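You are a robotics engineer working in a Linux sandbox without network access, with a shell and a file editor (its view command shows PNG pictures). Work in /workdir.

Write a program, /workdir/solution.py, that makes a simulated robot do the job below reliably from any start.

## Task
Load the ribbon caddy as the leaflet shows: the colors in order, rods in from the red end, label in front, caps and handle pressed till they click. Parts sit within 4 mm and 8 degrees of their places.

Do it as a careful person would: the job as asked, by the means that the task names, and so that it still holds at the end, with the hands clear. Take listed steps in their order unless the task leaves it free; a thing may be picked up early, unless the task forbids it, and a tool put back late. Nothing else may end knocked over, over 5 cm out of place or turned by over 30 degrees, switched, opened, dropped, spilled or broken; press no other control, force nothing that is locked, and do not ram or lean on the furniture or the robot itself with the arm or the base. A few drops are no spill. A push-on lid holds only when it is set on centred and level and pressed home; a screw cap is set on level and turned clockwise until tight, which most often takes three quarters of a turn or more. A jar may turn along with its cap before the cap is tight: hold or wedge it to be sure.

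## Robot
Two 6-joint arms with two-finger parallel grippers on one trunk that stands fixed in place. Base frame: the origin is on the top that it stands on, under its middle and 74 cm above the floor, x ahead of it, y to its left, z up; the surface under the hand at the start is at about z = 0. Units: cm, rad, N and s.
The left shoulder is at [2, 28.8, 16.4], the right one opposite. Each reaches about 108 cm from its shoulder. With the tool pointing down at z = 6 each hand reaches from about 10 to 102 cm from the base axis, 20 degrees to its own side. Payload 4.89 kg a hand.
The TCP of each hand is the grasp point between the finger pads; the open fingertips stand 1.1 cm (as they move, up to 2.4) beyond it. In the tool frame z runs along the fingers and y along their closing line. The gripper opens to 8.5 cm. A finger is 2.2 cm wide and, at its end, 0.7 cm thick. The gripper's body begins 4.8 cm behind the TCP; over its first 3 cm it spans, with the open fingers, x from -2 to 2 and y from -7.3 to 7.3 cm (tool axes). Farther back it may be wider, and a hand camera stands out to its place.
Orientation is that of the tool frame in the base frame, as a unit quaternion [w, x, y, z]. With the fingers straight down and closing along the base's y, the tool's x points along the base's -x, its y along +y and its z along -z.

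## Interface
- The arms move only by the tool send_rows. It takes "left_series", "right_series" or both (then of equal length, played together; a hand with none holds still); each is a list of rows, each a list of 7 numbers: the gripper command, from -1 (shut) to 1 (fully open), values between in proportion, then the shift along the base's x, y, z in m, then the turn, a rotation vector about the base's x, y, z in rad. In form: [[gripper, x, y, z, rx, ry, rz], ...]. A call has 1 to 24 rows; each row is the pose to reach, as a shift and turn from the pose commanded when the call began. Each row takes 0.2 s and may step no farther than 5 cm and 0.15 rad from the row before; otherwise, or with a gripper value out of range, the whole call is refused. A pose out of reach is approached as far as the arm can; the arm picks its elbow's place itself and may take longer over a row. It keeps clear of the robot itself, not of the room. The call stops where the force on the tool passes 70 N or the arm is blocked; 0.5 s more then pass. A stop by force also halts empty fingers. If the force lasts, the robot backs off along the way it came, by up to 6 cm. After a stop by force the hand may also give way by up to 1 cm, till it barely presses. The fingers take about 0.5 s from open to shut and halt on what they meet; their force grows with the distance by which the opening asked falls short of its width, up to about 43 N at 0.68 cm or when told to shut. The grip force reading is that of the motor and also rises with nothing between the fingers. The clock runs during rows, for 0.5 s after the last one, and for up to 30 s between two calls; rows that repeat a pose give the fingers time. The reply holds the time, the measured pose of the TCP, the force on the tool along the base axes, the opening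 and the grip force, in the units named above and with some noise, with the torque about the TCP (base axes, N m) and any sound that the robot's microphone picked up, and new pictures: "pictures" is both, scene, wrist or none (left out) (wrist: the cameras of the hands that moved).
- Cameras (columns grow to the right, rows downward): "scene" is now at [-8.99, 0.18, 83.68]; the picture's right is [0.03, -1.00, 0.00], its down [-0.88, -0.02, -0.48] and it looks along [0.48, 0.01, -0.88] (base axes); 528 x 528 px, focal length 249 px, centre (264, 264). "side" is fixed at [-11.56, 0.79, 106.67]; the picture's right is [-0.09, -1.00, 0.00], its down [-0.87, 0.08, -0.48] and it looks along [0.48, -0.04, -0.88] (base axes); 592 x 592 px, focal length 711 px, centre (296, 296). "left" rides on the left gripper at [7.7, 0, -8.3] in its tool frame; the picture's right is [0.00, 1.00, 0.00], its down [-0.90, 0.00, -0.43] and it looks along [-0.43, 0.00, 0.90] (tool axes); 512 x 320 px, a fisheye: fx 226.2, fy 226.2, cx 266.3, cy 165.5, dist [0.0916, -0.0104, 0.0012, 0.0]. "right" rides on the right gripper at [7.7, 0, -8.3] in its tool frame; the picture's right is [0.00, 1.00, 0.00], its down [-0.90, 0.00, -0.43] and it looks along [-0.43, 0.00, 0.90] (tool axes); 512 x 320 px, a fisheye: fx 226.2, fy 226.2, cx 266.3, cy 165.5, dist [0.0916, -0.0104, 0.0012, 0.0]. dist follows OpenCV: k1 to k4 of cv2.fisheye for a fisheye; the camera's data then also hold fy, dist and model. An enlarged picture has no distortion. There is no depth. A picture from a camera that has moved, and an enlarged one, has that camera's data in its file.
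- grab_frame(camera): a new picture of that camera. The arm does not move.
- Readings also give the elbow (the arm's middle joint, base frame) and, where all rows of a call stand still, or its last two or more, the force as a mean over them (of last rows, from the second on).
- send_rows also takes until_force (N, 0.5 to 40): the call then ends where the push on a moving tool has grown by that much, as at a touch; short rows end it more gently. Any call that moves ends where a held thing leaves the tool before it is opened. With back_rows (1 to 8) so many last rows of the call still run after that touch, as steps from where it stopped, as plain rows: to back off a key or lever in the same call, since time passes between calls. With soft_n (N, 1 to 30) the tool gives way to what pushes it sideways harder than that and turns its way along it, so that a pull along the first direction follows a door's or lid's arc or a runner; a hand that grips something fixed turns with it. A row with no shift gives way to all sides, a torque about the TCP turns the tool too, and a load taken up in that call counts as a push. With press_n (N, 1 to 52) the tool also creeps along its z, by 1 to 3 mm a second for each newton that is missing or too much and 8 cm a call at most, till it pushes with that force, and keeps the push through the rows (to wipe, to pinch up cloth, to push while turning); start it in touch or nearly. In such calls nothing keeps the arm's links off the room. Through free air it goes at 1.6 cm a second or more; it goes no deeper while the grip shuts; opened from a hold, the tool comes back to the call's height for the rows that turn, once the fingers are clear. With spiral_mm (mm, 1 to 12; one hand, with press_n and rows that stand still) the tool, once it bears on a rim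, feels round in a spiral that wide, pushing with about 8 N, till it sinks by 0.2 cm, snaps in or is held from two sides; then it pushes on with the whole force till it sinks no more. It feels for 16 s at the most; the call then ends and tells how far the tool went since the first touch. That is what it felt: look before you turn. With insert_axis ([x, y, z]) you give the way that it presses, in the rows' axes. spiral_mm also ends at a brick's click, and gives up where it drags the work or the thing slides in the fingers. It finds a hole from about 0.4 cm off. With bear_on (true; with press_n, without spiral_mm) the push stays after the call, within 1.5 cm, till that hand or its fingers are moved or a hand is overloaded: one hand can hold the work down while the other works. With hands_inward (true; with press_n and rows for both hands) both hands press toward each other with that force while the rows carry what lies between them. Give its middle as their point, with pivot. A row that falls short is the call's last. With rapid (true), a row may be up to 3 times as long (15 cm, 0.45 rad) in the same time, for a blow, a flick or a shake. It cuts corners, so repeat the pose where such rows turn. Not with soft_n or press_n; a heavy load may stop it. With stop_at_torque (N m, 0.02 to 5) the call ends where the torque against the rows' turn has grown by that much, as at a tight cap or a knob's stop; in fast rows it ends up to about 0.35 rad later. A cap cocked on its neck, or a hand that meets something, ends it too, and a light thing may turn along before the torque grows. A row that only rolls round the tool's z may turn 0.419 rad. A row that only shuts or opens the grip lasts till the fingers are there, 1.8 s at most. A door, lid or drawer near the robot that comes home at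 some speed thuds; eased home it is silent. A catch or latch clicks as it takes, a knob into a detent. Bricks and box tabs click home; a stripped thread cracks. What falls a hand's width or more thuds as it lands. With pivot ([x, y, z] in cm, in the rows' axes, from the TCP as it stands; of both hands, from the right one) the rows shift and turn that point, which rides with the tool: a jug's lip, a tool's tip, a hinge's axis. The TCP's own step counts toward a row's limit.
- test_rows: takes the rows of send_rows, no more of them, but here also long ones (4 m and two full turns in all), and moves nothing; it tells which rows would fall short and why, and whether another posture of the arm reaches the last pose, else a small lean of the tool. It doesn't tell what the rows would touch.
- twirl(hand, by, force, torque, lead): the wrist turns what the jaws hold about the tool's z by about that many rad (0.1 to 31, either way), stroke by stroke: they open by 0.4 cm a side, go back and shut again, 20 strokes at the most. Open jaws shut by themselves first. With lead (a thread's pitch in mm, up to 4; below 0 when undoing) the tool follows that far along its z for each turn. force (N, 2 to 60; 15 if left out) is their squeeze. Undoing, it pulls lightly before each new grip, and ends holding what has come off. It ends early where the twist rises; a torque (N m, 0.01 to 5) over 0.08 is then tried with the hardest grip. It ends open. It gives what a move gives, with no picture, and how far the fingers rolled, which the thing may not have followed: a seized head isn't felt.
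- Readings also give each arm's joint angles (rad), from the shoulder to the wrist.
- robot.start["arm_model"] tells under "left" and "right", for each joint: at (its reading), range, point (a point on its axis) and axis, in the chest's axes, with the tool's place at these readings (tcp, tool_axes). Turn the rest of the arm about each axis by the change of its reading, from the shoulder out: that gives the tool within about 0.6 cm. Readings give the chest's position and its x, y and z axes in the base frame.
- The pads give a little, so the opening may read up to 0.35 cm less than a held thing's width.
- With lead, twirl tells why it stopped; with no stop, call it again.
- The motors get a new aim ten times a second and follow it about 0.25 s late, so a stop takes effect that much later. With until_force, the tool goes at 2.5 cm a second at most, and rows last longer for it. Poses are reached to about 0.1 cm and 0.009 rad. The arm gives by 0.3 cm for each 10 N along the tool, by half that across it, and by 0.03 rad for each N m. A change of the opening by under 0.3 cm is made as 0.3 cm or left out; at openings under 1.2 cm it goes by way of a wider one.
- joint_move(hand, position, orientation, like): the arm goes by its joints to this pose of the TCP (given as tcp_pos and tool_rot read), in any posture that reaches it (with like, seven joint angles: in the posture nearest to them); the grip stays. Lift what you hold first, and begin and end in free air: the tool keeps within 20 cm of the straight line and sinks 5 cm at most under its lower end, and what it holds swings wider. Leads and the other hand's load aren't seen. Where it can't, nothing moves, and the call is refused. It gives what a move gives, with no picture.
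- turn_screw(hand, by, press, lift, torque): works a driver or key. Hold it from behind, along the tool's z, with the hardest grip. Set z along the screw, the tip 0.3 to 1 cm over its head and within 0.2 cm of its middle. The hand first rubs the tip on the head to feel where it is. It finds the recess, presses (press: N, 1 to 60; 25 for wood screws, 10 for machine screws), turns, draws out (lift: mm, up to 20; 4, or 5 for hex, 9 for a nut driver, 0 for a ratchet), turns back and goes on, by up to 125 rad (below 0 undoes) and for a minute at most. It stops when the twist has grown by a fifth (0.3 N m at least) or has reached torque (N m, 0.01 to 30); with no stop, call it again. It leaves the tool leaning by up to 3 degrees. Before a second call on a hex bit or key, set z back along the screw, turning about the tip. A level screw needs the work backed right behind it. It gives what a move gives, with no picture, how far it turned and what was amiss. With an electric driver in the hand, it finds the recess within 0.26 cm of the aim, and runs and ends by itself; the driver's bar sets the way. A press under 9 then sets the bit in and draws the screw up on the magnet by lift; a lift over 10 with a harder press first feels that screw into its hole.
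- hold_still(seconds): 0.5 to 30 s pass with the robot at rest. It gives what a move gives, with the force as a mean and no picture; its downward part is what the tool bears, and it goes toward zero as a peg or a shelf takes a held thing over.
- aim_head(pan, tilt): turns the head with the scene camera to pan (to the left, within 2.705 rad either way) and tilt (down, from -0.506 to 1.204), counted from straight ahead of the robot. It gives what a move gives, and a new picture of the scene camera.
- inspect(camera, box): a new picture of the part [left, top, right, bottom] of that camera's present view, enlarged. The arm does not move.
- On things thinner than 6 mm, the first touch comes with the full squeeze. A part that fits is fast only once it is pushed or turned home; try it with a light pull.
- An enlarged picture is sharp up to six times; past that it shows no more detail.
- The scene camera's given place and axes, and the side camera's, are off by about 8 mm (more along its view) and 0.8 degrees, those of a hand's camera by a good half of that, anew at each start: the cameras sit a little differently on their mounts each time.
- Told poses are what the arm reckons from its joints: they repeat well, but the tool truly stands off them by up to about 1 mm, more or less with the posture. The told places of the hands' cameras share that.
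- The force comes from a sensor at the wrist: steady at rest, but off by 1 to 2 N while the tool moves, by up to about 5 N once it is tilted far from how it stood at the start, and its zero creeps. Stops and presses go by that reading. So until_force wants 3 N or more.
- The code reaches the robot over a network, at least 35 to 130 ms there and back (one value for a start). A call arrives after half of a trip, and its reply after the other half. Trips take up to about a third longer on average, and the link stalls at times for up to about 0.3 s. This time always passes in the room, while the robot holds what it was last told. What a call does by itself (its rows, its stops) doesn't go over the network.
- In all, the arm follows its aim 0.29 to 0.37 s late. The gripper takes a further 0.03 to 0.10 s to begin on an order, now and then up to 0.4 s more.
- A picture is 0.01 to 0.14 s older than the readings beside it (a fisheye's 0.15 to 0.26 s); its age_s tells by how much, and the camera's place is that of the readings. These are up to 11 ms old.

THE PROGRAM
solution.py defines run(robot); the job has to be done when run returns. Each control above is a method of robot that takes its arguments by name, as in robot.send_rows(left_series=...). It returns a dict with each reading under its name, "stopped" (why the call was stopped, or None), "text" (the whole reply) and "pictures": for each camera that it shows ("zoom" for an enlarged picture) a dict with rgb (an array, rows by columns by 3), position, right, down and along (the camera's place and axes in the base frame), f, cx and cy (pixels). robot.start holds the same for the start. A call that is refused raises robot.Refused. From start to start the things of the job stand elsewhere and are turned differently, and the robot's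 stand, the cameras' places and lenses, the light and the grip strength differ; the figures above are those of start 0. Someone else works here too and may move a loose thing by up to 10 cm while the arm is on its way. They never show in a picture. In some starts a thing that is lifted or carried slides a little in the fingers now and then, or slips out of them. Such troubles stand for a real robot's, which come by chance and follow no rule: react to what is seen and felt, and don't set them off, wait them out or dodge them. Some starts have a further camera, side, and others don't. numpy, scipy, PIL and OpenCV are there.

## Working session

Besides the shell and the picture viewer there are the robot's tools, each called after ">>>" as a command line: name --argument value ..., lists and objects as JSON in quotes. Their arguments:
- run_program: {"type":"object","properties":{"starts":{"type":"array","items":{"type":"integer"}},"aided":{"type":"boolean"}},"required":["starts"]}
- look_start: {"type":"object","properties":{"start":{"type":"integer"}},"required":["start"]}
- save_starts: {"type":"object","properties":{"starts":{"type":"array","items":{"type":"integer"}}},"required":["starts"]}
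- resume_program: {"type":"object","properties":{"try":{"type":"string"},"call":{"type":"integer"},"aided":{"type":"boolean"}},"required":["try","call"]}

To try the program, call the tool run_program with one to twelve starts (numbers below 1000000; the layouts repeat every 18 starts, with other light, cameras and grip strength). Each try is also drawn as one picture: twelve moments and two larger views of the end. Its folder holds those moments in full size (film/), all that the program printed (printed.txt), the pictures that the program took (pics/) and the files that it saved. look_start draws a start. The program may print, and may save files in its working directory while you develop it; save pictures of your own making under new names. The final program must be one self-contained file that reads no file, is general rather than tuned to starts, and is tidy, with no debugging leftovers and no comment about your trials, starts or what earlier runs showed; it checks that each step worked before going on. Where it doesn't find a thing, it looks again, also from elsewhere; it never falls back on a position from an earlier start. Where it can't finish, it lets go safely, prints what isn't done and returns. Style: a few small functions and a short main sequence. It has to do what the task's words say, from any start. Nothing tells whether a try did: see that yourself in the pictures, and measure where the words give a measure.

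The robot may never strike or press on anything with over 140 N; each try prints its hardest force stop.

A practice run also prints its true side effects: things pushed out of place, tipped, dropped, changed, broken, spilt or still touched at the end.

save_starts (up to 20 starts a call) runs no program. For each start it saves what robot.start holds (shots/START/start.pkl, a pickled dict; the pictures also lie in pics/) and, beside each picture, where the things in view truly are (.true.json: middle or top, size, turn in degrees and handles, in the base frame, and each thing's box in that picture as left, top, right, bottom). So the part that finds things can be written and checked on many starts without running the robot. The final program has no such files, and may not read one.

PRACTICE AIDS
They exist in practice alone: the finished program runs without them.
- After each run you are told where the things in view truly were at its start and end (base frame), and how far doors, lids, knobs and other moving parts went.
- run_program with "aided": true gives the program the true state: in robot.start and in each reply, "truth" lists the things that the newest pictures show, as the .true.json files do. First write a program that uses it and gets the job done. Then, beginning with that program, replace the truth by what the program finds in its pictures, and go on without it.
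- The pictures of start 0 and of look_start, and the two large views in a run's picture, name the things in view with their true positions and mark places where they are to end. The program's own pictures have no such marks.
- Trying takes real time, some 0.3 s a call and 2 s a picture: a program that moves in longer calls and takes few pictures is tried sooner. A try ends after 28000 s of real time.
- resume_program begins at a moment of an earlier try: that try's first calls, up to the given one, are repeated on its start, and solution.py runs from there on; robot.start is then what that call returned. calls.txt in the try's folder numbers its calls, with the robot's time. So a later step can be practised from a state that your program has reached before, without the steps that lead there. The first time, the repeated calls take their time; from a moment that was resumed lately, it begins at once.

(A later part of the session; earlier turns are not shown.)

View /workdir/tmp/a.png

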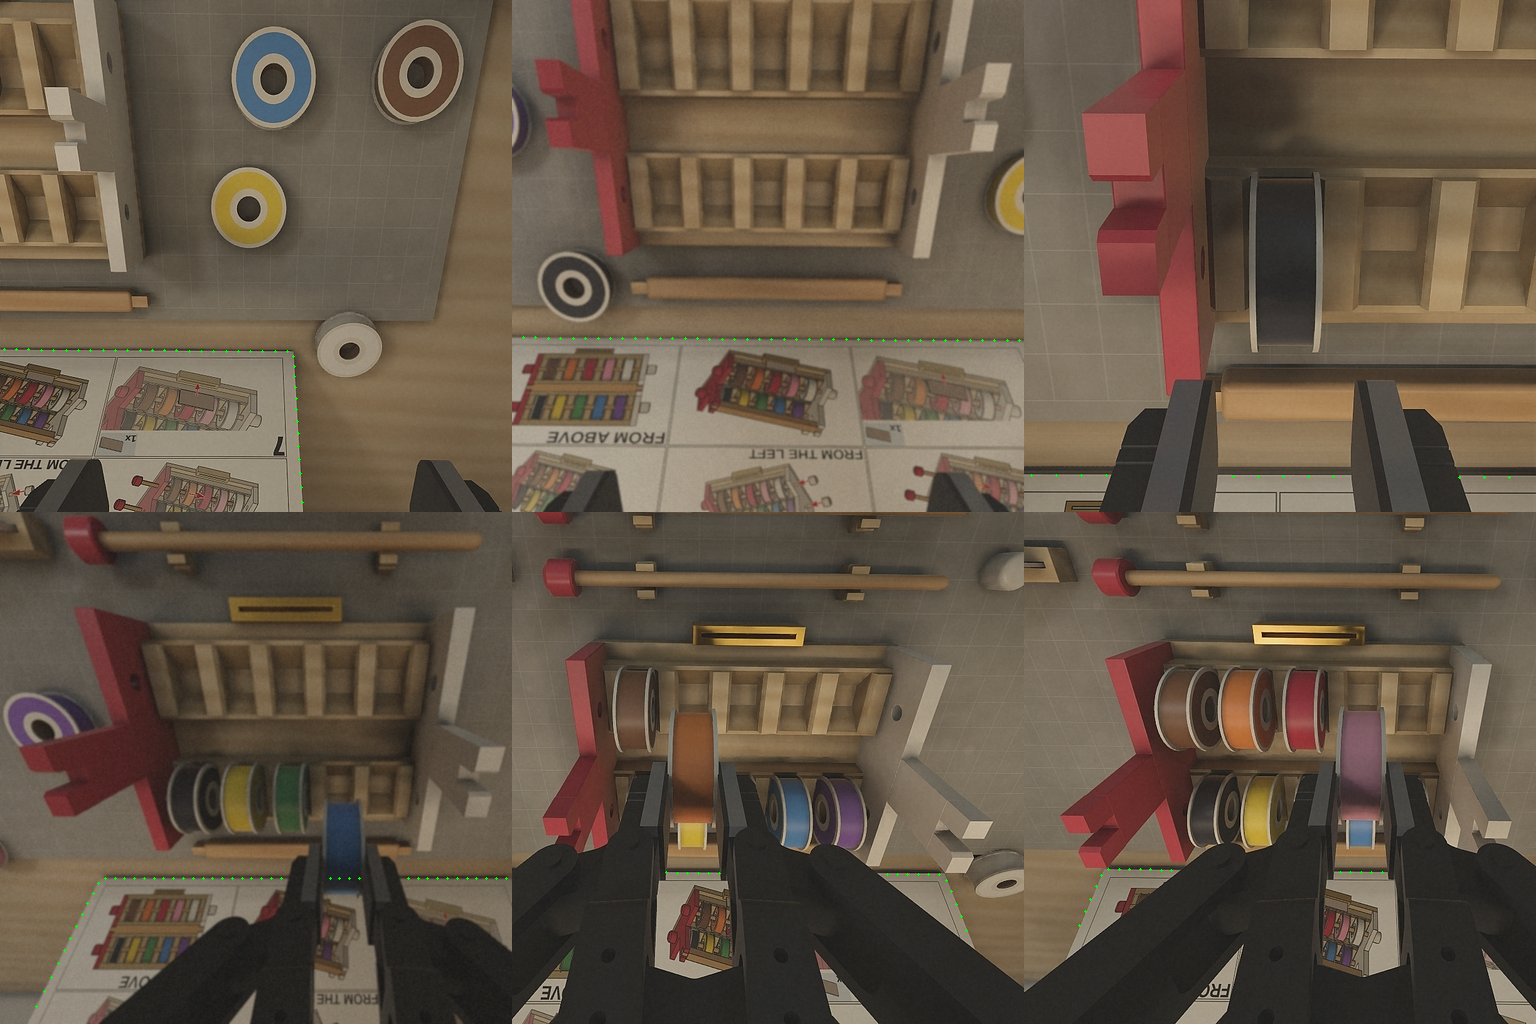

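```bash
cd /workdir && ls && cat build.sh && wc -l src/*.py && cat src/k_top.py src/z_main.py
```

```text
build.sh
dev
pics
runs
shots
solution.py
src
start0
tmp
#!/bin/bash
cd /workdir; cat src/*.py > solution.py
if [ -n "$1" ]; then cat dev/hooks.py "$@" >> solution.py; fi
python3 -c "import ast;ast.parse(open('solution.py').read())"
  199 src/a_geometry.py
   95 src/b_parts.py
  161 src/c_vision.py
  204 src/d_hand.py
  102 src/e_parts.py
  187 src/f_bench.py
  203 src/g_taking.py
   55 src/h_reels.py
   97 src/i_rods.py
   63 src/j_caps.py
   88 src/k_top.py
   69 src/z_main.py
 1523 total
# ---------------------------------------------------------------- handle and label

def crosswise(hand, pose):
    """The sites on a part that lies along its y from which the hand reaches down and closes across it."""
    ends = sorted((pose[:3, 1], -pose[:3, 1]), key=lambda end: -end[1] * hand.side)
    return [pointing(-Z, end, pose[:3, 3]) for end in ends]


def handle_grips(hand, pose):
    for roll in (0, 7, -7, 14, -14):
        for site in crosswise(hand, pose):
            yield Grip(pinch(site @ turn(X, roll), 0, 1.6, 0.5 - abs(roll) / 50), 1.6, 2.8)


def label_grips(hand, pose):
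    for lean in (0, 15, -15):
        for site in crosswise(hand, pose @ shift(1.7 * Z)):
            yield Grip(pinch(site, lean, 0.2, 1), 0.2, 2)


def turn_over(bench, giver):
    """Passes a handle that is held on its side to the other hand, which is then ready to lay it down upright."""
    rolled = turn(X, -45 * giver.side) @ DOWN @ shift(-giver.grip[:3, 3])
    bench.travel(giver, *(bench.caddy @ shift([x, 0, z]) @ rolled for x in (0, 4) for z in (17, 21)), margin=2)
    site = placed(turn(X, 90 * giver.side) @ giver.pose, apply(giver.pose, giver.grip[:3, 3] + 4.6 * X))
    taker = pass_on(bench, giver, Grip(pinch(site, 0, 1.6, 0.45), 1.6, 3.2))
    taker.picked_at = shift((MAT_TOP + 0.7) * Z) @ attitude(-90 * taker.side, 0) @ shift(-taker.grip[:3, 3])
    return taker


def take_handle(bench, handle):
    """Takes the handle from straight above. Where it can't be had so, it first goes to a free spot."""
    for _ in range(3):
        hand = take(bench, handle, handle_grips)
        if hand.fingers(0) < 1.5:
            hand = turn_over(bench, hand)
        elif angle(hand.picked_at[:3, 2], -Z) < 3 and abs(hand.grip[0, 3]) < 1:
            hand.grip = pointing(-Z, Y, hand.grip[:3, 3])
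            return hand
        set_down(bench, hand, elsewhere=True)
    raise Trouble("the handle does not lie right")


def bring_over(bench, hand, spot):
    """Brings the held part above its opening at a spot of the caddy; gives its seat."""
    bench.park(bench.other(hand))
    seat = hand.caddy @ shift(spot) @ turn(Z, 0 if (hand.pose @ hand.grip)[1, 1] > 0 else 180)
    bench.travel(hand, seat @ shift(4 * Z) @ inv(hand.grip))
    check_load(hand, 0.003)
    return seat


def seat_handle(bench, handle):
    bench.park(bench.left)
    relocate(bench, bench.right)
    hand, clicks = take_handle(bench, handle), bench.clicks
    with or_put_back(bench, hand):
        seat = bring_over(bench, hand, [0, 0, NOTCH_FLOOR + 0.7])
        goals = [seat @ shift(aside + 0.6 * Z) @ inv(hand.grip) for aside in around(0.2, 2)]
        feel_in(hand, goals, -hand.grip[:3, 2], 0.25, 7, 0.9)
    press(bench, {hand: -Z}, 35)
    hand.release(3)
    hand.lift(5)
    check_seat(hand, handle, HANDLE, seat)
    if bench.clicks == clicks:
        hand.fingers(0)
        hand.push(shift(-12 * Z) @ hand.pose, 3)
        press(bench, {hand: -Z}, 50)
        hand.lift(5)
    if bench.clicks == clicks:
        print("Not done: the handle is in, but it did not click.")


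def seat_label(bench, label):
    bench.park(bench.left)
    relocate(bench, bench.right)
    hand = take(bench, label, label_grips, bench.right)
    seat = bring_over(bench, hand, [SLOT_X, 0, 2.9])
    hand.move(*(seat @ shift(height * Z) @ inv(hand.grip) for height in (4, 1.5)))
    bench.call("send_rows", **hand.series([hand.pose] * 3), press_n=6, spiral_mm=4, insert_axis=[0, 0, -1])
    if (inv(seat) @ hand.pose @ hand.grip)[2, 3] > 0.5:
        hand.lift(3)
        raise Trouble("the label does not go in")
    hand.release(1.3)
    hand.lift(5)
    check_seat(hand, label, LABEL, seat, shows_card)




# ---------------------------------------------------------------- the job

def take_stock(bench):
    """Finds the caddy, sets up both hands' cameras on it and looks the mat over."""
    find_caddy(bench)
    for hand in bench.hands:
        bench.park(hand)
    for hand in bench.hands:
        calibrate(bench, hand)
        for x, y in NEAR_TILES:
            tile = apply(bench.caddy, [x, y, 2])
            if nearer_hand(bench, tile) is hand:
                survey(bench, tile, [REELS, CAPS, LABELS] if y else [RODS, HANDLES])
        bench.park(hand)


def recover(bench):
    """After a mishap: notes what has left the fingers, takes the hands clear and finds the caddy again."""
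    for hand in bench.hands:
        if hand.load and hand.fingers(0) < hand.held_width / 2:
            hand.load.place, hand.load = (hand.pose @ hand.grip)[:3, 3], None
            hand.fingers(3)
    if bench.right.caddy is not None:
        for hand in bench.hands:
            with contextlib.suppress(Trouble):
                bench.park(hand)
        with contextlib.suppress(Trouble):
            relocate(bench, bench.right)
            bench.park(bench.right)


def persist(bench, step, *arguments):
    """Does a step, and begins it anew where it goes wrong."""
    for _ in range(4):
        try:
            return step(bench, *arguments)
        except Trouble as trouble:
            print(f"Trying again: {trouble}.")
            recover(bench)
    raise Trouble("a step failed four times")


def withdraw(bench):
    """Sets down on the table whatever is still held, and takes the hands clear."""
    for hand in bench.hands:
        with contextlib.suppress(Trouble):
            if hand.load:
                set_down(bench, hand)
            bench.park(hand)


def run(robot):
    bench = Bench(robot)
    try:
        persist(bench, take_stock)
        for reel in bench.reels:
            persist(bench, seat_reel, reel)
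        for rod in sorted(bench.rods, key=lambda rod: 0 if rod.place is None else -rod.place[0]):
            persist(bench, seat_rod, rod)
        for cap in bench.caps:
            persist(bench, seat_cap, cap)
        persist(bench, seat_handle, bench.handle)
        persist(bench, seat_label, bench.label)
    except Trouble as trouble:
        print(f"Stopped: {trouble}. Not done: {', '.join(part.name for part in bench.parts if not part.seated)}.")
    if bench.caddy is not None:
        withdraw(bench)
```

```bash
cd /workdir && cat src/a_geometry.py src/b_parts.py src/c_vision.py
```

```text
"""Loads the ribbon caddy: reels, rods, caps, handle and label, in the leaflet's order.

Lengths are in cm and poses are 4 x 4 matrices. The caddy's frame has its origin on the table
under the caddy's middle, x toward its back, y toward its white end and z up.
"""
import contextlib
import itertools
import math
from collections import namedtuple

import cv2
import numpy as np
from numpy.linalg import inv, norm
from scipy.optimize import least_squares
from scipy.spatial.distance import cdist
from scipy.spatial.transform import Rotation

X, Y, Z = np.eye(3)
SAME = np.eye(4)


class Trouble(Exception):
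    """A step did not go as it should."""


class NoWay(Trouble):
    """A pose can't be reached through free air."""


# ---------------------------------------------------------------- poses

def unit(vector):
    return np.asarray(vector, float) / norm(vector, axis=-1, keepdims=True)


def frame(axes, origin=(0, 0, 0)):
    pose = np.eye(4)
    pose[:3, :3], pose[:3, 3] = axes, origin
    return pose


def shift(vector):
    return frame(np.eye(3), vector)


def turn(axis, degrees):
    return frame(Rotation.from_rotvec(unit(axis) * math.radians(degrees)).as_matrix())


def twist(motion):
    """The pose for a shift and a rotation vector, six numbers in all."""
    return frame(cv2.Rodrigues(np.array(motion[3:], float))[0], motion[:3])


def rotvec(pose):
    return Rotation.from_matrix(pose[:3, :3]).as_rotvec()


def apply(pose, points):
    return np.asarray(points, float) @ pose[:3, :3].T + pose[:3, 3]


def placed(pose, origin):
    """The same axes at another origin."""
    return frame(pose[:3, :3], origin)


def raised(pose, height):
    return placed(pose, [*pose[:2, 3], max(height, pose[2, 3])])


def apart(a, b):
    return norm(a[:3, 3] - b[:3, 3])


def pointing(z, x, origin=(0, 0, 0)):
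    """The pose with this z axis and its x axis as near to x as can be."""
    y = unit(np.cross(z, x))
    return frame(np.column_stack([np.cross(y, unit(z)), y, unit(z)]), origin)


def angle(a, b):
    return math.degrees(math.acos(np.clip(unit(a) @ unit(b), -1, 1)))


# ---------------------------------------------------------------- shapes

Solid = namedtuple("Solid", "pose half round")


def box(x, y, z):
    spans = np.array([x, y, z], float)
    return Solid(shift(spans.mean(1)), np.ptp(spans, axis=1) / 2, False)


def cylinder(radius, z0, z1):
    return Solid(shift([0, 0, (z0 + z1) / 2]), np.array([radius, radius, abs(z1 - z0) / 2]), True)


def moved(solids, pose):
    return [solid._replace(pose=pose @ solid.pose) for solid in solids]


def skin(solids):
    """Points all over these solids' bounding boxes."""
    clouds = []
    for pose, half, _ in solids:
        marks = [np.linspace(-1, 1, int(min(2.5 + 2 * size, 8))) for size in half]
        grid = np.stack(np.meshgrid(*marks), -1).reshape(-1, 3)
        clouds.append(apply(pose, grid[np.abs(grid).max(1) == 1] * half))
    return np.vstack(clouds)


def clearance(solids, points):
    """Each point's distance from the nearest solid, negative inside one."""
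    nearest = np.full(points.shape[:-1], 99.0)
    for pose, half, is_round in solids:
        local = np.abs((points - pose[:3, 3]) @ pose[:3, :3])
        if is_round:
            local[..., 0], local[..., 1] = np.hypot(local[..., 0], local[..., 1]), 0
        excess = local - half
        nearest = np.minimum(nearest, norm(np.maximum(excess, 0), axis=-1) + np.minimum(excess.max(-1), 0))
    return nearest


def gap(solids, points):
    """The least distance between these solids and points, or 3 if it is more."""
    ranges = cdist([solid.pose[:3, 3] for solid in solids], points).min(1)
    return min(3, clearance([solid for solid, to in zip(solids, ranges) if to < norm(solid.half) + 3], points).min())


def hidden(solids, points, eye):
    """Which points a solid hides from the eye."""
    result = np.zeros(len(points), bool)
    for pose, half, is_round in solids:
        start = (points - pose[:3, 3]) @ pose[:3, :3]
        ray = (eye - points) @ pose[:3, :3] + 1e-9
        ends = np.stack([(side * (half - 0.02) - start) / ray for side in (-1, 1)])
        enter, leave = np.maximum(ends.min(0).max(1), 0), np.minimum(ends.max(0).min(1), 1)
        if is_round:
            nearest = -(start * ray)[:, :2].sum(1) / (ray * ray)[:, :2].sum(1)
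            closest = start + np.clip(nearest, enter, leave)[:, None] * ray
            leave[norm(closest[:, :2], axis=1) > half[0] - 0.02] = -1
        result |= enter < leave
    return result


def ring(radius, z):
    turns = np.linspace(0, 2 * np.pi, 97)
    return np.column_stack([radius * np.cos(turns), radius * np.sin(turns), np.full(97, z)])


def prism(profile, y0, y1):
    """The edges of an (x, z) profile drawn out along y."""
    faces = [np.array([(x, y, z) for x, z in [*profile, profile[0]]]) for y in (y0, y1)]
    return faces + [np.array(pair) for pair in zip(faces[0][1:], faces[1][1:])]


def box_edges(x, y, z):
    return prism([(x[0], z[0]), (x[1], z[0]), (x[1], z[1]), (x[0], z[1])], *y)


def along(paths, pitch):
    """Evenly spread points on these paths, and the paths' directions there."""
    points, tangents = [], []
    for path in paths:
        steps = np.diff(path, axis=0)
        marks = np.r_[0, np.cumsum(norm(steps, axis=1))]
        count = math.ceil(marks[-1] / pitch)
        stations = (np.arange(count) + 0.5) * marks[-1] / count
        points.append(np.column_stack([np.interp(stations, marks, column) for column in path.T]))
        tangents.append(unit(steps)[np.searchsorted(marks, stations) - 1])
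    return np.vstack(points), np.vstack(tangents)


class Shape:
    """A thing's solids and the edges that show in a picture of it. Round solids lie on its z axis."""

    def __init__(self, solids, edges, pitch):
        self.solids, self.pitch = solids, pitch
        self.points, self.tangents = along(edges, pitch)
        self.middle = (self.points.min(0) + self.points.max(0)) / 2

    def outline(self, eye):
        """The points and directions of the edges and flanks that are seen from the eye."""
        flanks = []
        for pose, half, is_round in self.solids:
            if is_round and norm(eye[:2]) > 1.2 * half[0]:
                for side in (-1, 1):
                    bearing = math.atan2(eye[1], eye[0]) + side * math.acos(half[0] / norm(eye[:2]))
                    x, y = half[0] * math.cos(bearing), half[0] * math.sin(bearing)
                    flanks.append(apply(pose, [(x, y, -half[2]), (x, y, half[2])]))
        points, tangents = self.points, self.tangents
        if flanks:
            points, tangents = (np.vstack(pair) for pair in zip((points, tangents), along(flanks, self.pitch)))
        seen = ~hidden(self.solids, points, eye)
        return points[seen], tangents[seen]


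# ---------------------------------------------------------------- the kit

MAT_TOP = 0.8
WALL_IN, WALL_OUT, WALL_TOP = 8.85, 9.85, 6.2
POST_TOP, NOTCH_FLOOR = 11.4, 10.0
ROW_X, ROD_Z, POCKET_PITCH = 3.8, 4.6, 3.3
SLOT_X, SLOT_TOP = -7.8, 2.4
HEAD_HALF, ROD_TIP = 0.8, 21.6
ROD_HOME = -WALL_OUT - HEAD_HALF
ALONG_ROW = turn(X, -90)

# The leaflet's rows, each from the red end to the white one.
BACK_ROW = ("black", "yellow", "green", "blue", "purple")
FRONT_ROW = ("brown", "orange", "red", "pink", "white")


def caddy_shape():
    half = [(7.2, 1.8), (7.2, WALL_TOP), (1.6, WALL_TOP), (1.6, POST_TOP), (0.58, POST_TOP),
            (0.43, POST_TOP - 0.15), (0.43, NOTCH_FLOOR)]
    profile = half + [(-x, z) for x, z in reversed(half)]
    holder = ((-8.4, -7.2), (-3.4, 3.4), (MAT_TOP, SLOT_TOP))
    solids = [box((-7.2, 7.2), (-WALL_OUT, WALL_OUT), (MAT_TOP, 1.8)), box(*holder)]
    edges = box_edges(*holder)
    edges += [np.array([(SLOT_X + x, y, SLOT_TOP) for y in (-2.85, 2.85)]) for x in (-0.15, 0.15)]
    for side in (-1, 1):
        wall = (side * WALL_IN, side * WALL_OUT)
        solids += [box((-7.2, 7.2), wall, (1.7, WALL_TOP)), box((-1.6, 1.6), wall, (6, NOTCH_FLOOR)),
                   box((0.43, 1.6), wall, (9.8, POST_TOP)), box((-1.6, -0.43), wall, (9.8, POST_TOP)),
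                   box((side * 1.6, side * 6), (-8.7, 8.7), (1.7, 3.1))]
        edges += prism(profile, *wall)
        edges += [apply(shift([x, y, ROD_Z]) @ ALONG_ROW, ring(0.5, 0)) for x in (-ROW_X, ROW_X) for y in wall]
    return Shape(solids, edges, 0.4)


def handle_shape():
    """Only the ends of the handle have edges sharp enough to measure by."""
    edges = []
    for end in (-1, 1):
        edges += box_edges((-0.4, 0.4), (8.75 * end, WALL_OUT * end), (-0.7, 0.7))[1:]
        edges += [np.array([(x, y * end, z) for y in (6.7, 8.5)]) for x in (-0.81, 0.81) for z in (-0.5, 0.5)]
        edges += [np.array([(x, 8.72 * end, z) for x in (-0.6, 0.6)]) for z in (-0.55, 0.55)]
    return Shape([box((-0.81, 0.81), (-8.72, 8.72), (-0.55, 0.55)),
                  box((-0.4, 0.4), (-WALL_OUT, WALL_OUT), (-0.7, 0.7))], edges, 0.06)


CADDY = caddy_shape()
HANDLE = handle_shape()
CARD, CARD_STAND = ((-0.1, 0.1), (-2.8, 2.8), (-1.7, 1.7)), ((-0.9, 0.9), (-3.4, 3.4), (-2, -0.8))
CARD_TOP = np.linspace([0, -2.5, 1.7], [0, 2.5, 1.7])
LABEL = Shape([box(*CARD)], box_edges(*CARD), 0.1)
LABEL_CORNERS = Shape(LABEL.solids, [np.array([(x, y, z) for x in CARD[0]]) for y in CARD[1] for z in CARD[2]], 0.01)
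STANDING_LABEL = Shape([box(*CARD), box(*CARD_STAND)], box_edges(*CARD) + box_edges(*CARD_STAND), 0.15)
REEL = Shape([cylinder(2.5, 0.72, 0.9), cylinder(2.5, -0.9, -0.72), cylinder(2.3, -0.72, 0.72)],
             [ring(radius, z * side) for radius, z in ((0.8, 0.9), (1.25, 0.9), (2.25, 0.9), (2.5, 0.9), (2.5, 0.72))
              for side in (-1, 1)], 0.25)
ROD = Shape([cylinder(1.0, -0.5, HEAD_HALF), cylinder(0.4, HEAD_HALF, ROD_TIP - 0.3)],
            [ring(0.72, -HEAD_HALF), ring(1.0, -0.5), ring(1.0, HEAD_HALF), ring(0.25, ROD_TIP)], 0.15)
ROD_HEAD = Shape(ROD.solids[:1], [ring(0.72, -HEAD_HALF), ring(1.0, -0.5), ring(1.0, HEAD_HALF)], 0.1)
ROD_END = Shape([cylinder(0.39, -4, -0.3)], [ring(0.39, -0.3)], 0.05)
ROD_STUB = Shape([cylinder(0.39, -1, -0.3)], [ring(0.39, -0.3), ring(0.27, 0)], 0.04)
HOLE = Shape([], [ring(0.5, 0)], 0.04)
CAP = Shape([cylinder(1.0, -0.8, 0.55)], [ring(1.0, -0.8), ring(0.97, 0.62)], 0.1)
LEAFLET = Shape([box((0.1, 12), (-21, 21), (0, 30))], prism([(0, 0), (0, 30)], -21, 21), 1.0)
WALLS = [box((35, 60), (-150, 150), (0, 150)), box((-100, 60), (65.5, 90), (0, 150))]
MAST = box((-12, 6), (-4, 4), (0, 100))


def fingertip(opening):
    """How far the fingertips stand beyond the TCP."""
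    return 1.06 + 5.715 * (math.sqrt(1 - ((opening / 2 - 0.53) / 5.715) ** 2) - 0.759)


def gripper(opening):
    """The hand in the tool frame: pads, fingers, knuckles, body, wrist and camera."""
    tip, pad = fingertip(opening), opening / 2
    spans = [((-2, 2), (-5.6 - pad * 0.4, 5.6 + pad * 0.4), (-7.8, -4.8)), ((-3.6, 3.6), (-3.9, 3.9), (-17, -7.8)),
             ((-6, 6), (-6, 6), (-31, -17)), ((6, 10.5), (-2, 2), (-12, -7.6))]
    for side in (-1, 1):
        spans += [((-width, width), (side * pad, side * (pad + thickness)), z)
                  for width, thickness, z in ((1.1, 0.7, (tip - 3.75, tip)), (1.1, 1.2, (tip - 4.6, tip - 1.3)),
                                              (1.75, 3.2, (-4.8, tip - 4.5)))]
    return [box(*span) for span in spans]


def pinch(site, lean, width, depth):
    """The tool's pose for gripping at a site whose z is the way in, y the closing line and x the camera's side.

    The hand leans toward its camera by lean degrees, and its pads reach depth beyond the site's origin.
    """
    sine, cosine = math.sin(math.radians(lean)), math.cos(math.radians(lean))
    x = (1.1 - depth * abs(sine)) * np.clip(lean / 45, -1, 1)
    z = fingertip(width) + (1.1 * abs(sine) - depth - x * sine) / cosine
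    return site @ turn(Y, -lean) @ shift([-x, 0, -z])


# ---------------------------------------------------------------- seeing

Fit = namedtuple("Fit", "pose quality")


class View:
    """An undistorted picture, the pose of its camera and the solids known to stand in the way."""

    def __init__(self, rgb, pose, focal, centre, blockers=(), white=1):
        self.rgb, self.pose, self.focal, self.centre, self.white = rgb, pose, focal, np.array(centre), white
        self.blockers = [solid for solid in blockers if clearance([solid], pose[:3, 3]) > 2]
        self.size = np.array(rgb.shape[1::-1])
        self.smooth = cv2.GaussianBlur(np.sqrt(rgb.astype(np.float32) * 255), (0, 0), 0.9)

    def project(self, local):
        """The pixels of points that are given in the camera's frame."""
        return local[..., :2] / np.maximum(local[..., 2:], 0.1) * self.focal + self.centre

    def pixels(self, points):
        return self.project(apply(inv(self.pose), points))

    def ground(self, pixels, height):
        """Where the rays through these pixels meet a level plane."""
        rays = np.insert((pixels - self.centre) / self.focal, 2, 1, axis=-1) @ self.pose[:3, :3].T
        return self.pose[:3, 3] + rays * (height - self.pose[2, 3]) / rays[..., 2:]

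    def shows(self, points, margin=3):
        pixels = self.pixels(points)
        inside = ((pixels > margin) & (pixels < self.size - margin)).all(1)
        return inside & ~hidden(self.blockers, points, self.pose[:3, 3])

    def colour(self, points):
        """The median colour at these points as a share of white; not a number where too few of them show."""
        pixels = np.round(self.pixels(points[self.shows(points)])).astype(int)
        if len(pixels) < 0.25 * len(points):
            return np.full(3, np.nan)
        return (np.median(self.rgb[pixels[:, 1], pixels[:, 0]], axis=0) + 4.0) / self.white

    def facing(self, plane, half, scale):
        """The picture as a camera would take it that faces this plane squarely, in pixels of scale cm."""
        eye = apply(inv(plane), self.pose[:3, 3])
        count = int(2 * half / scale)
        pose = plane @ frame(np.diag([1, -1, -1]), eye)
        centre = count / 2 + np.array([eye[0], -eye[1]]) / scale
        steps = (np.arange(count) - count / 2) * scale
        grid = apply(plane, np.stack([*np.meshgrid(steps, -steps), np.zeros((count, count))], -1))
        source = self.pixels(grid).astype(np.float32)
        shrink = self.focal * scale / norm(eye)
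        rgb = cv2.GaussianBlur(self.rgb, (0, 0), 0.4 * shrink) if shrink > 1.2 else self.rgb
        rgb = cv2.remap(rgb, source[..., 0], source[..., 1], cv2.INTER_LINEAR, borderMode=cv2.BORDER_REPLICATE)
        view = View(rgb, pose, eye[2] / scale, centre)
        view.valid = ((source > 0) & (source < self.size - 1)).all(-1)
        return view

    def trace(self, shape, relative):
        """The visible outline of a shape at this pose in the camera's frame: points, pixels and normals."""
        points, tangents = shape.outline(inv(relative)[:3, 3])
        pixels = self.project(apply(relative, points))
        heading = self.project(apply(relative, points + 0.01 * tangents)) - pixels
        keep = ((pixels > 3) & (pixels < self.size - 3)).all(1)
        keep &= norm(heading, axis=1) > 0.001 * self.focal / norm(relative[:3, 3])
        keep &= ~hidden(self.blockers, apply(self.pose @ relative, points), self.pose[:3, 3])
        return points[keep], pixels[keep], unit(heading[keep])[:, ::-1] * (1, -1)

    def edges_near(self, pixels, normals, reach):
        """How far along each normal the likeliest edge lies, and whether there is one."""
        offsets = np.arange(-reach - 1, reach + 1.01, 0.5)
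        profile = 0
        for aside in (-2, 0, 2):
            spots = (pixels + aside * normals[:, ::-1] * (1, -1))[:, None] + normals[:, None] * offsets[:, None]
            spots = spots.astype(np.float32)
            profile += cv2.remap(self.smooth, spots[..., 0], spots[..., 1], cv2.INTER_LINEAR,
                                 borderMode=cv2.BORDER_REPLICATE) / 3
        slope = norm(profile[:, 2:] - profile[:, :-2], axis=2)
        before, here, after, offsets = slope[:, :-2], slope[:, 1:-1], slope[:, 2:], offsets[2:-2]
        peaks = np.where((here > before) & (here >= after) & (here > 2.5), here, 0)
        choice = np.arange(len(pixels)), (np.minimum(peaks, 25) * np.exp(-(offsets / reach) ** 2)).argmax(1)
        bend = np.minimum(before - 2 * here + after, -1e-6)
        return offsets[choice[1]] + np.clip(0.25 * ((before - after) / bend)[choice], -0.5, 0.5), peaks[choice] > 0

    def edge_field(self):
        """Each pixel's edge direction as a doubled angle, of a length that saturates with the contrast."""
        dx, dy = (cv2.Sobel(self.smooth, cv2.CV_32F, *order, scale=1 / 8) for order in ((1, 0), (0, 1)))
        field = np.stack([(dx * dx - dy * dy).sum(2), (2 * dx * dy).sum(2)], -1)
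        return field / ((dx * dx + dy * dy).sum(2, keepdims=True) + 12) * self.valid[..., None]


def scan(shape, view, poses, radius, scale, count=1, plane=None):
    """The best matches for a shape that lies like one of these poses, shifted in a plane by up to radius."""
    plane = shift(poses[0][:3, 3]) if plane is None else plane
    flat = view.facing(plane, radius + 1.2 * norm(shape.points, axis=1).max(), scale)
    field = flat.edge_field()
    reach = int(radius / scale)
    scores = np.full((len(poses), 2 * reach + 1, 2 * reach + 1), -1, np.float32)
    for score, pose in zip(scores, poses):
        _, pixels, normals = flat.trace(shape, inv(flat.pose) @ pose)
        if len(pixels) < 12:
            continue
        spots = np.round(pixels).astype(int)
        low, size = spots.min(0), np.ptp(spots, axis=0) + 1
        stencil = np.zeros((size[1], size[0], 2), np.float32)
        doubled = np.column_stack([normals[:, 0] ** 2 - normals[:, 1] ** 2, 2 * normals.prod(1)])
        np.add.at(stencil, tuple((spots - low).T[::-1]), doubled / (len(spots) + 20))
        padded = np.pad(field, ((reach, reach), (reach, reach), (0, 0)))
        window = padded[low[1]:low[1] + size[1] + 2 * reach, low[0]:low[0] + size[0] + 2 * reach]
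        score[:] = cv2.matchTemplate(window, stencil, cv2.TM_CCORR)
    peaks, found = scores.max(0), []
    for _ in range(count):
        row, column = np.unravel_index(peaks.argmax(), peaks.shape)
        offset = plane[:3, :3] @ [(column - reach) * scale, (reach - row) * scale, 0]
        found.append(Fit(shift(offset) @ poses[scores[:, row, column].argmax()], float(peaks[row, column])))
        cv2.circle(peaks, (int(column), int(row)), int(1.5 / scale), -1, -1)
    return found


def refine(shape, views, relative, spread, reaches):
    """Adjusts the numbers x until the shape, at relative(x, view) from each camera, lies on the pictures' edges.

    Gives x and the share of the outline that found an edge.
    """
    x, spread = np.zeros(len(spread)), np.array(spread, float)
    for reach in reaches:
        matches, wanted = [], 20
        for view in views:
            points, pixels, normals = view.trace(shape, relative(x * spread, view))
            if len(points):
                offsets, found = view.edges_near(pixels, normals, reach)
                matches.append((view, points[found], (pixels + offsets[:, None] * normals)[found], normals[found]))
                wanted += len(points)

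        def misses(x):
            return np.concatenate([[]] + [
                ((view.project(apply(relative(x * spread, view), points)) - targets) * normals).sum(1)
                for view, points, targets, normals in matches])

        def cost(x):
            miss = misses(x) / (0.35 * reach)
            return np.r_[0.7 * np.sign(miss) * np.sqrt(np.log1p(miss ** 2)), x]

        x = least_squares(cost, x, max_nfev=12).x
    return x * spread, np.exp(-(misses(x) / 1.2) ** 2).sum() / wanted


def fit(shape, views, guess, spread, reaches=(6, 4, 3, 2), axes=None):
    """The pose near guess that suits the pictures. Spread tells how free it is along and about the axes."""
    pivot = placed(guess if axes is None else axes, guess[:3, 3])
    rest = inv(pivot) @ guess
    to_camera = {view: inv(view.pose) @ pivot for view in views}
    x, quality = refine(shape, views, lambda x, view: to_camera[view] @ twist(x) @ rest, spread, reaches)
    return Fit(pivot @ twist(x) @ rest, quality)


def best(fits):
    return max(fits, key=lambda one: one.quality)


def locate(shape, view, guess, radius, depth=0.001):
    """Finds a round shape that is seen roughly end on, within radius of the guess's axis."""
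    plane = pointing(guess[:3, 2] * apply(inv(guess), view.pose[:3, 3])[2], guess[:3, 0], guess[:3, 3])
    rough = scan(shape, view, [guess], radius, 0.04, plane=plane)[0].pose
    return fit(shape, [view], rough, [0.2, 0.2, depth, 0.001, 0.001, 0.001], (4, 3, 2))
```

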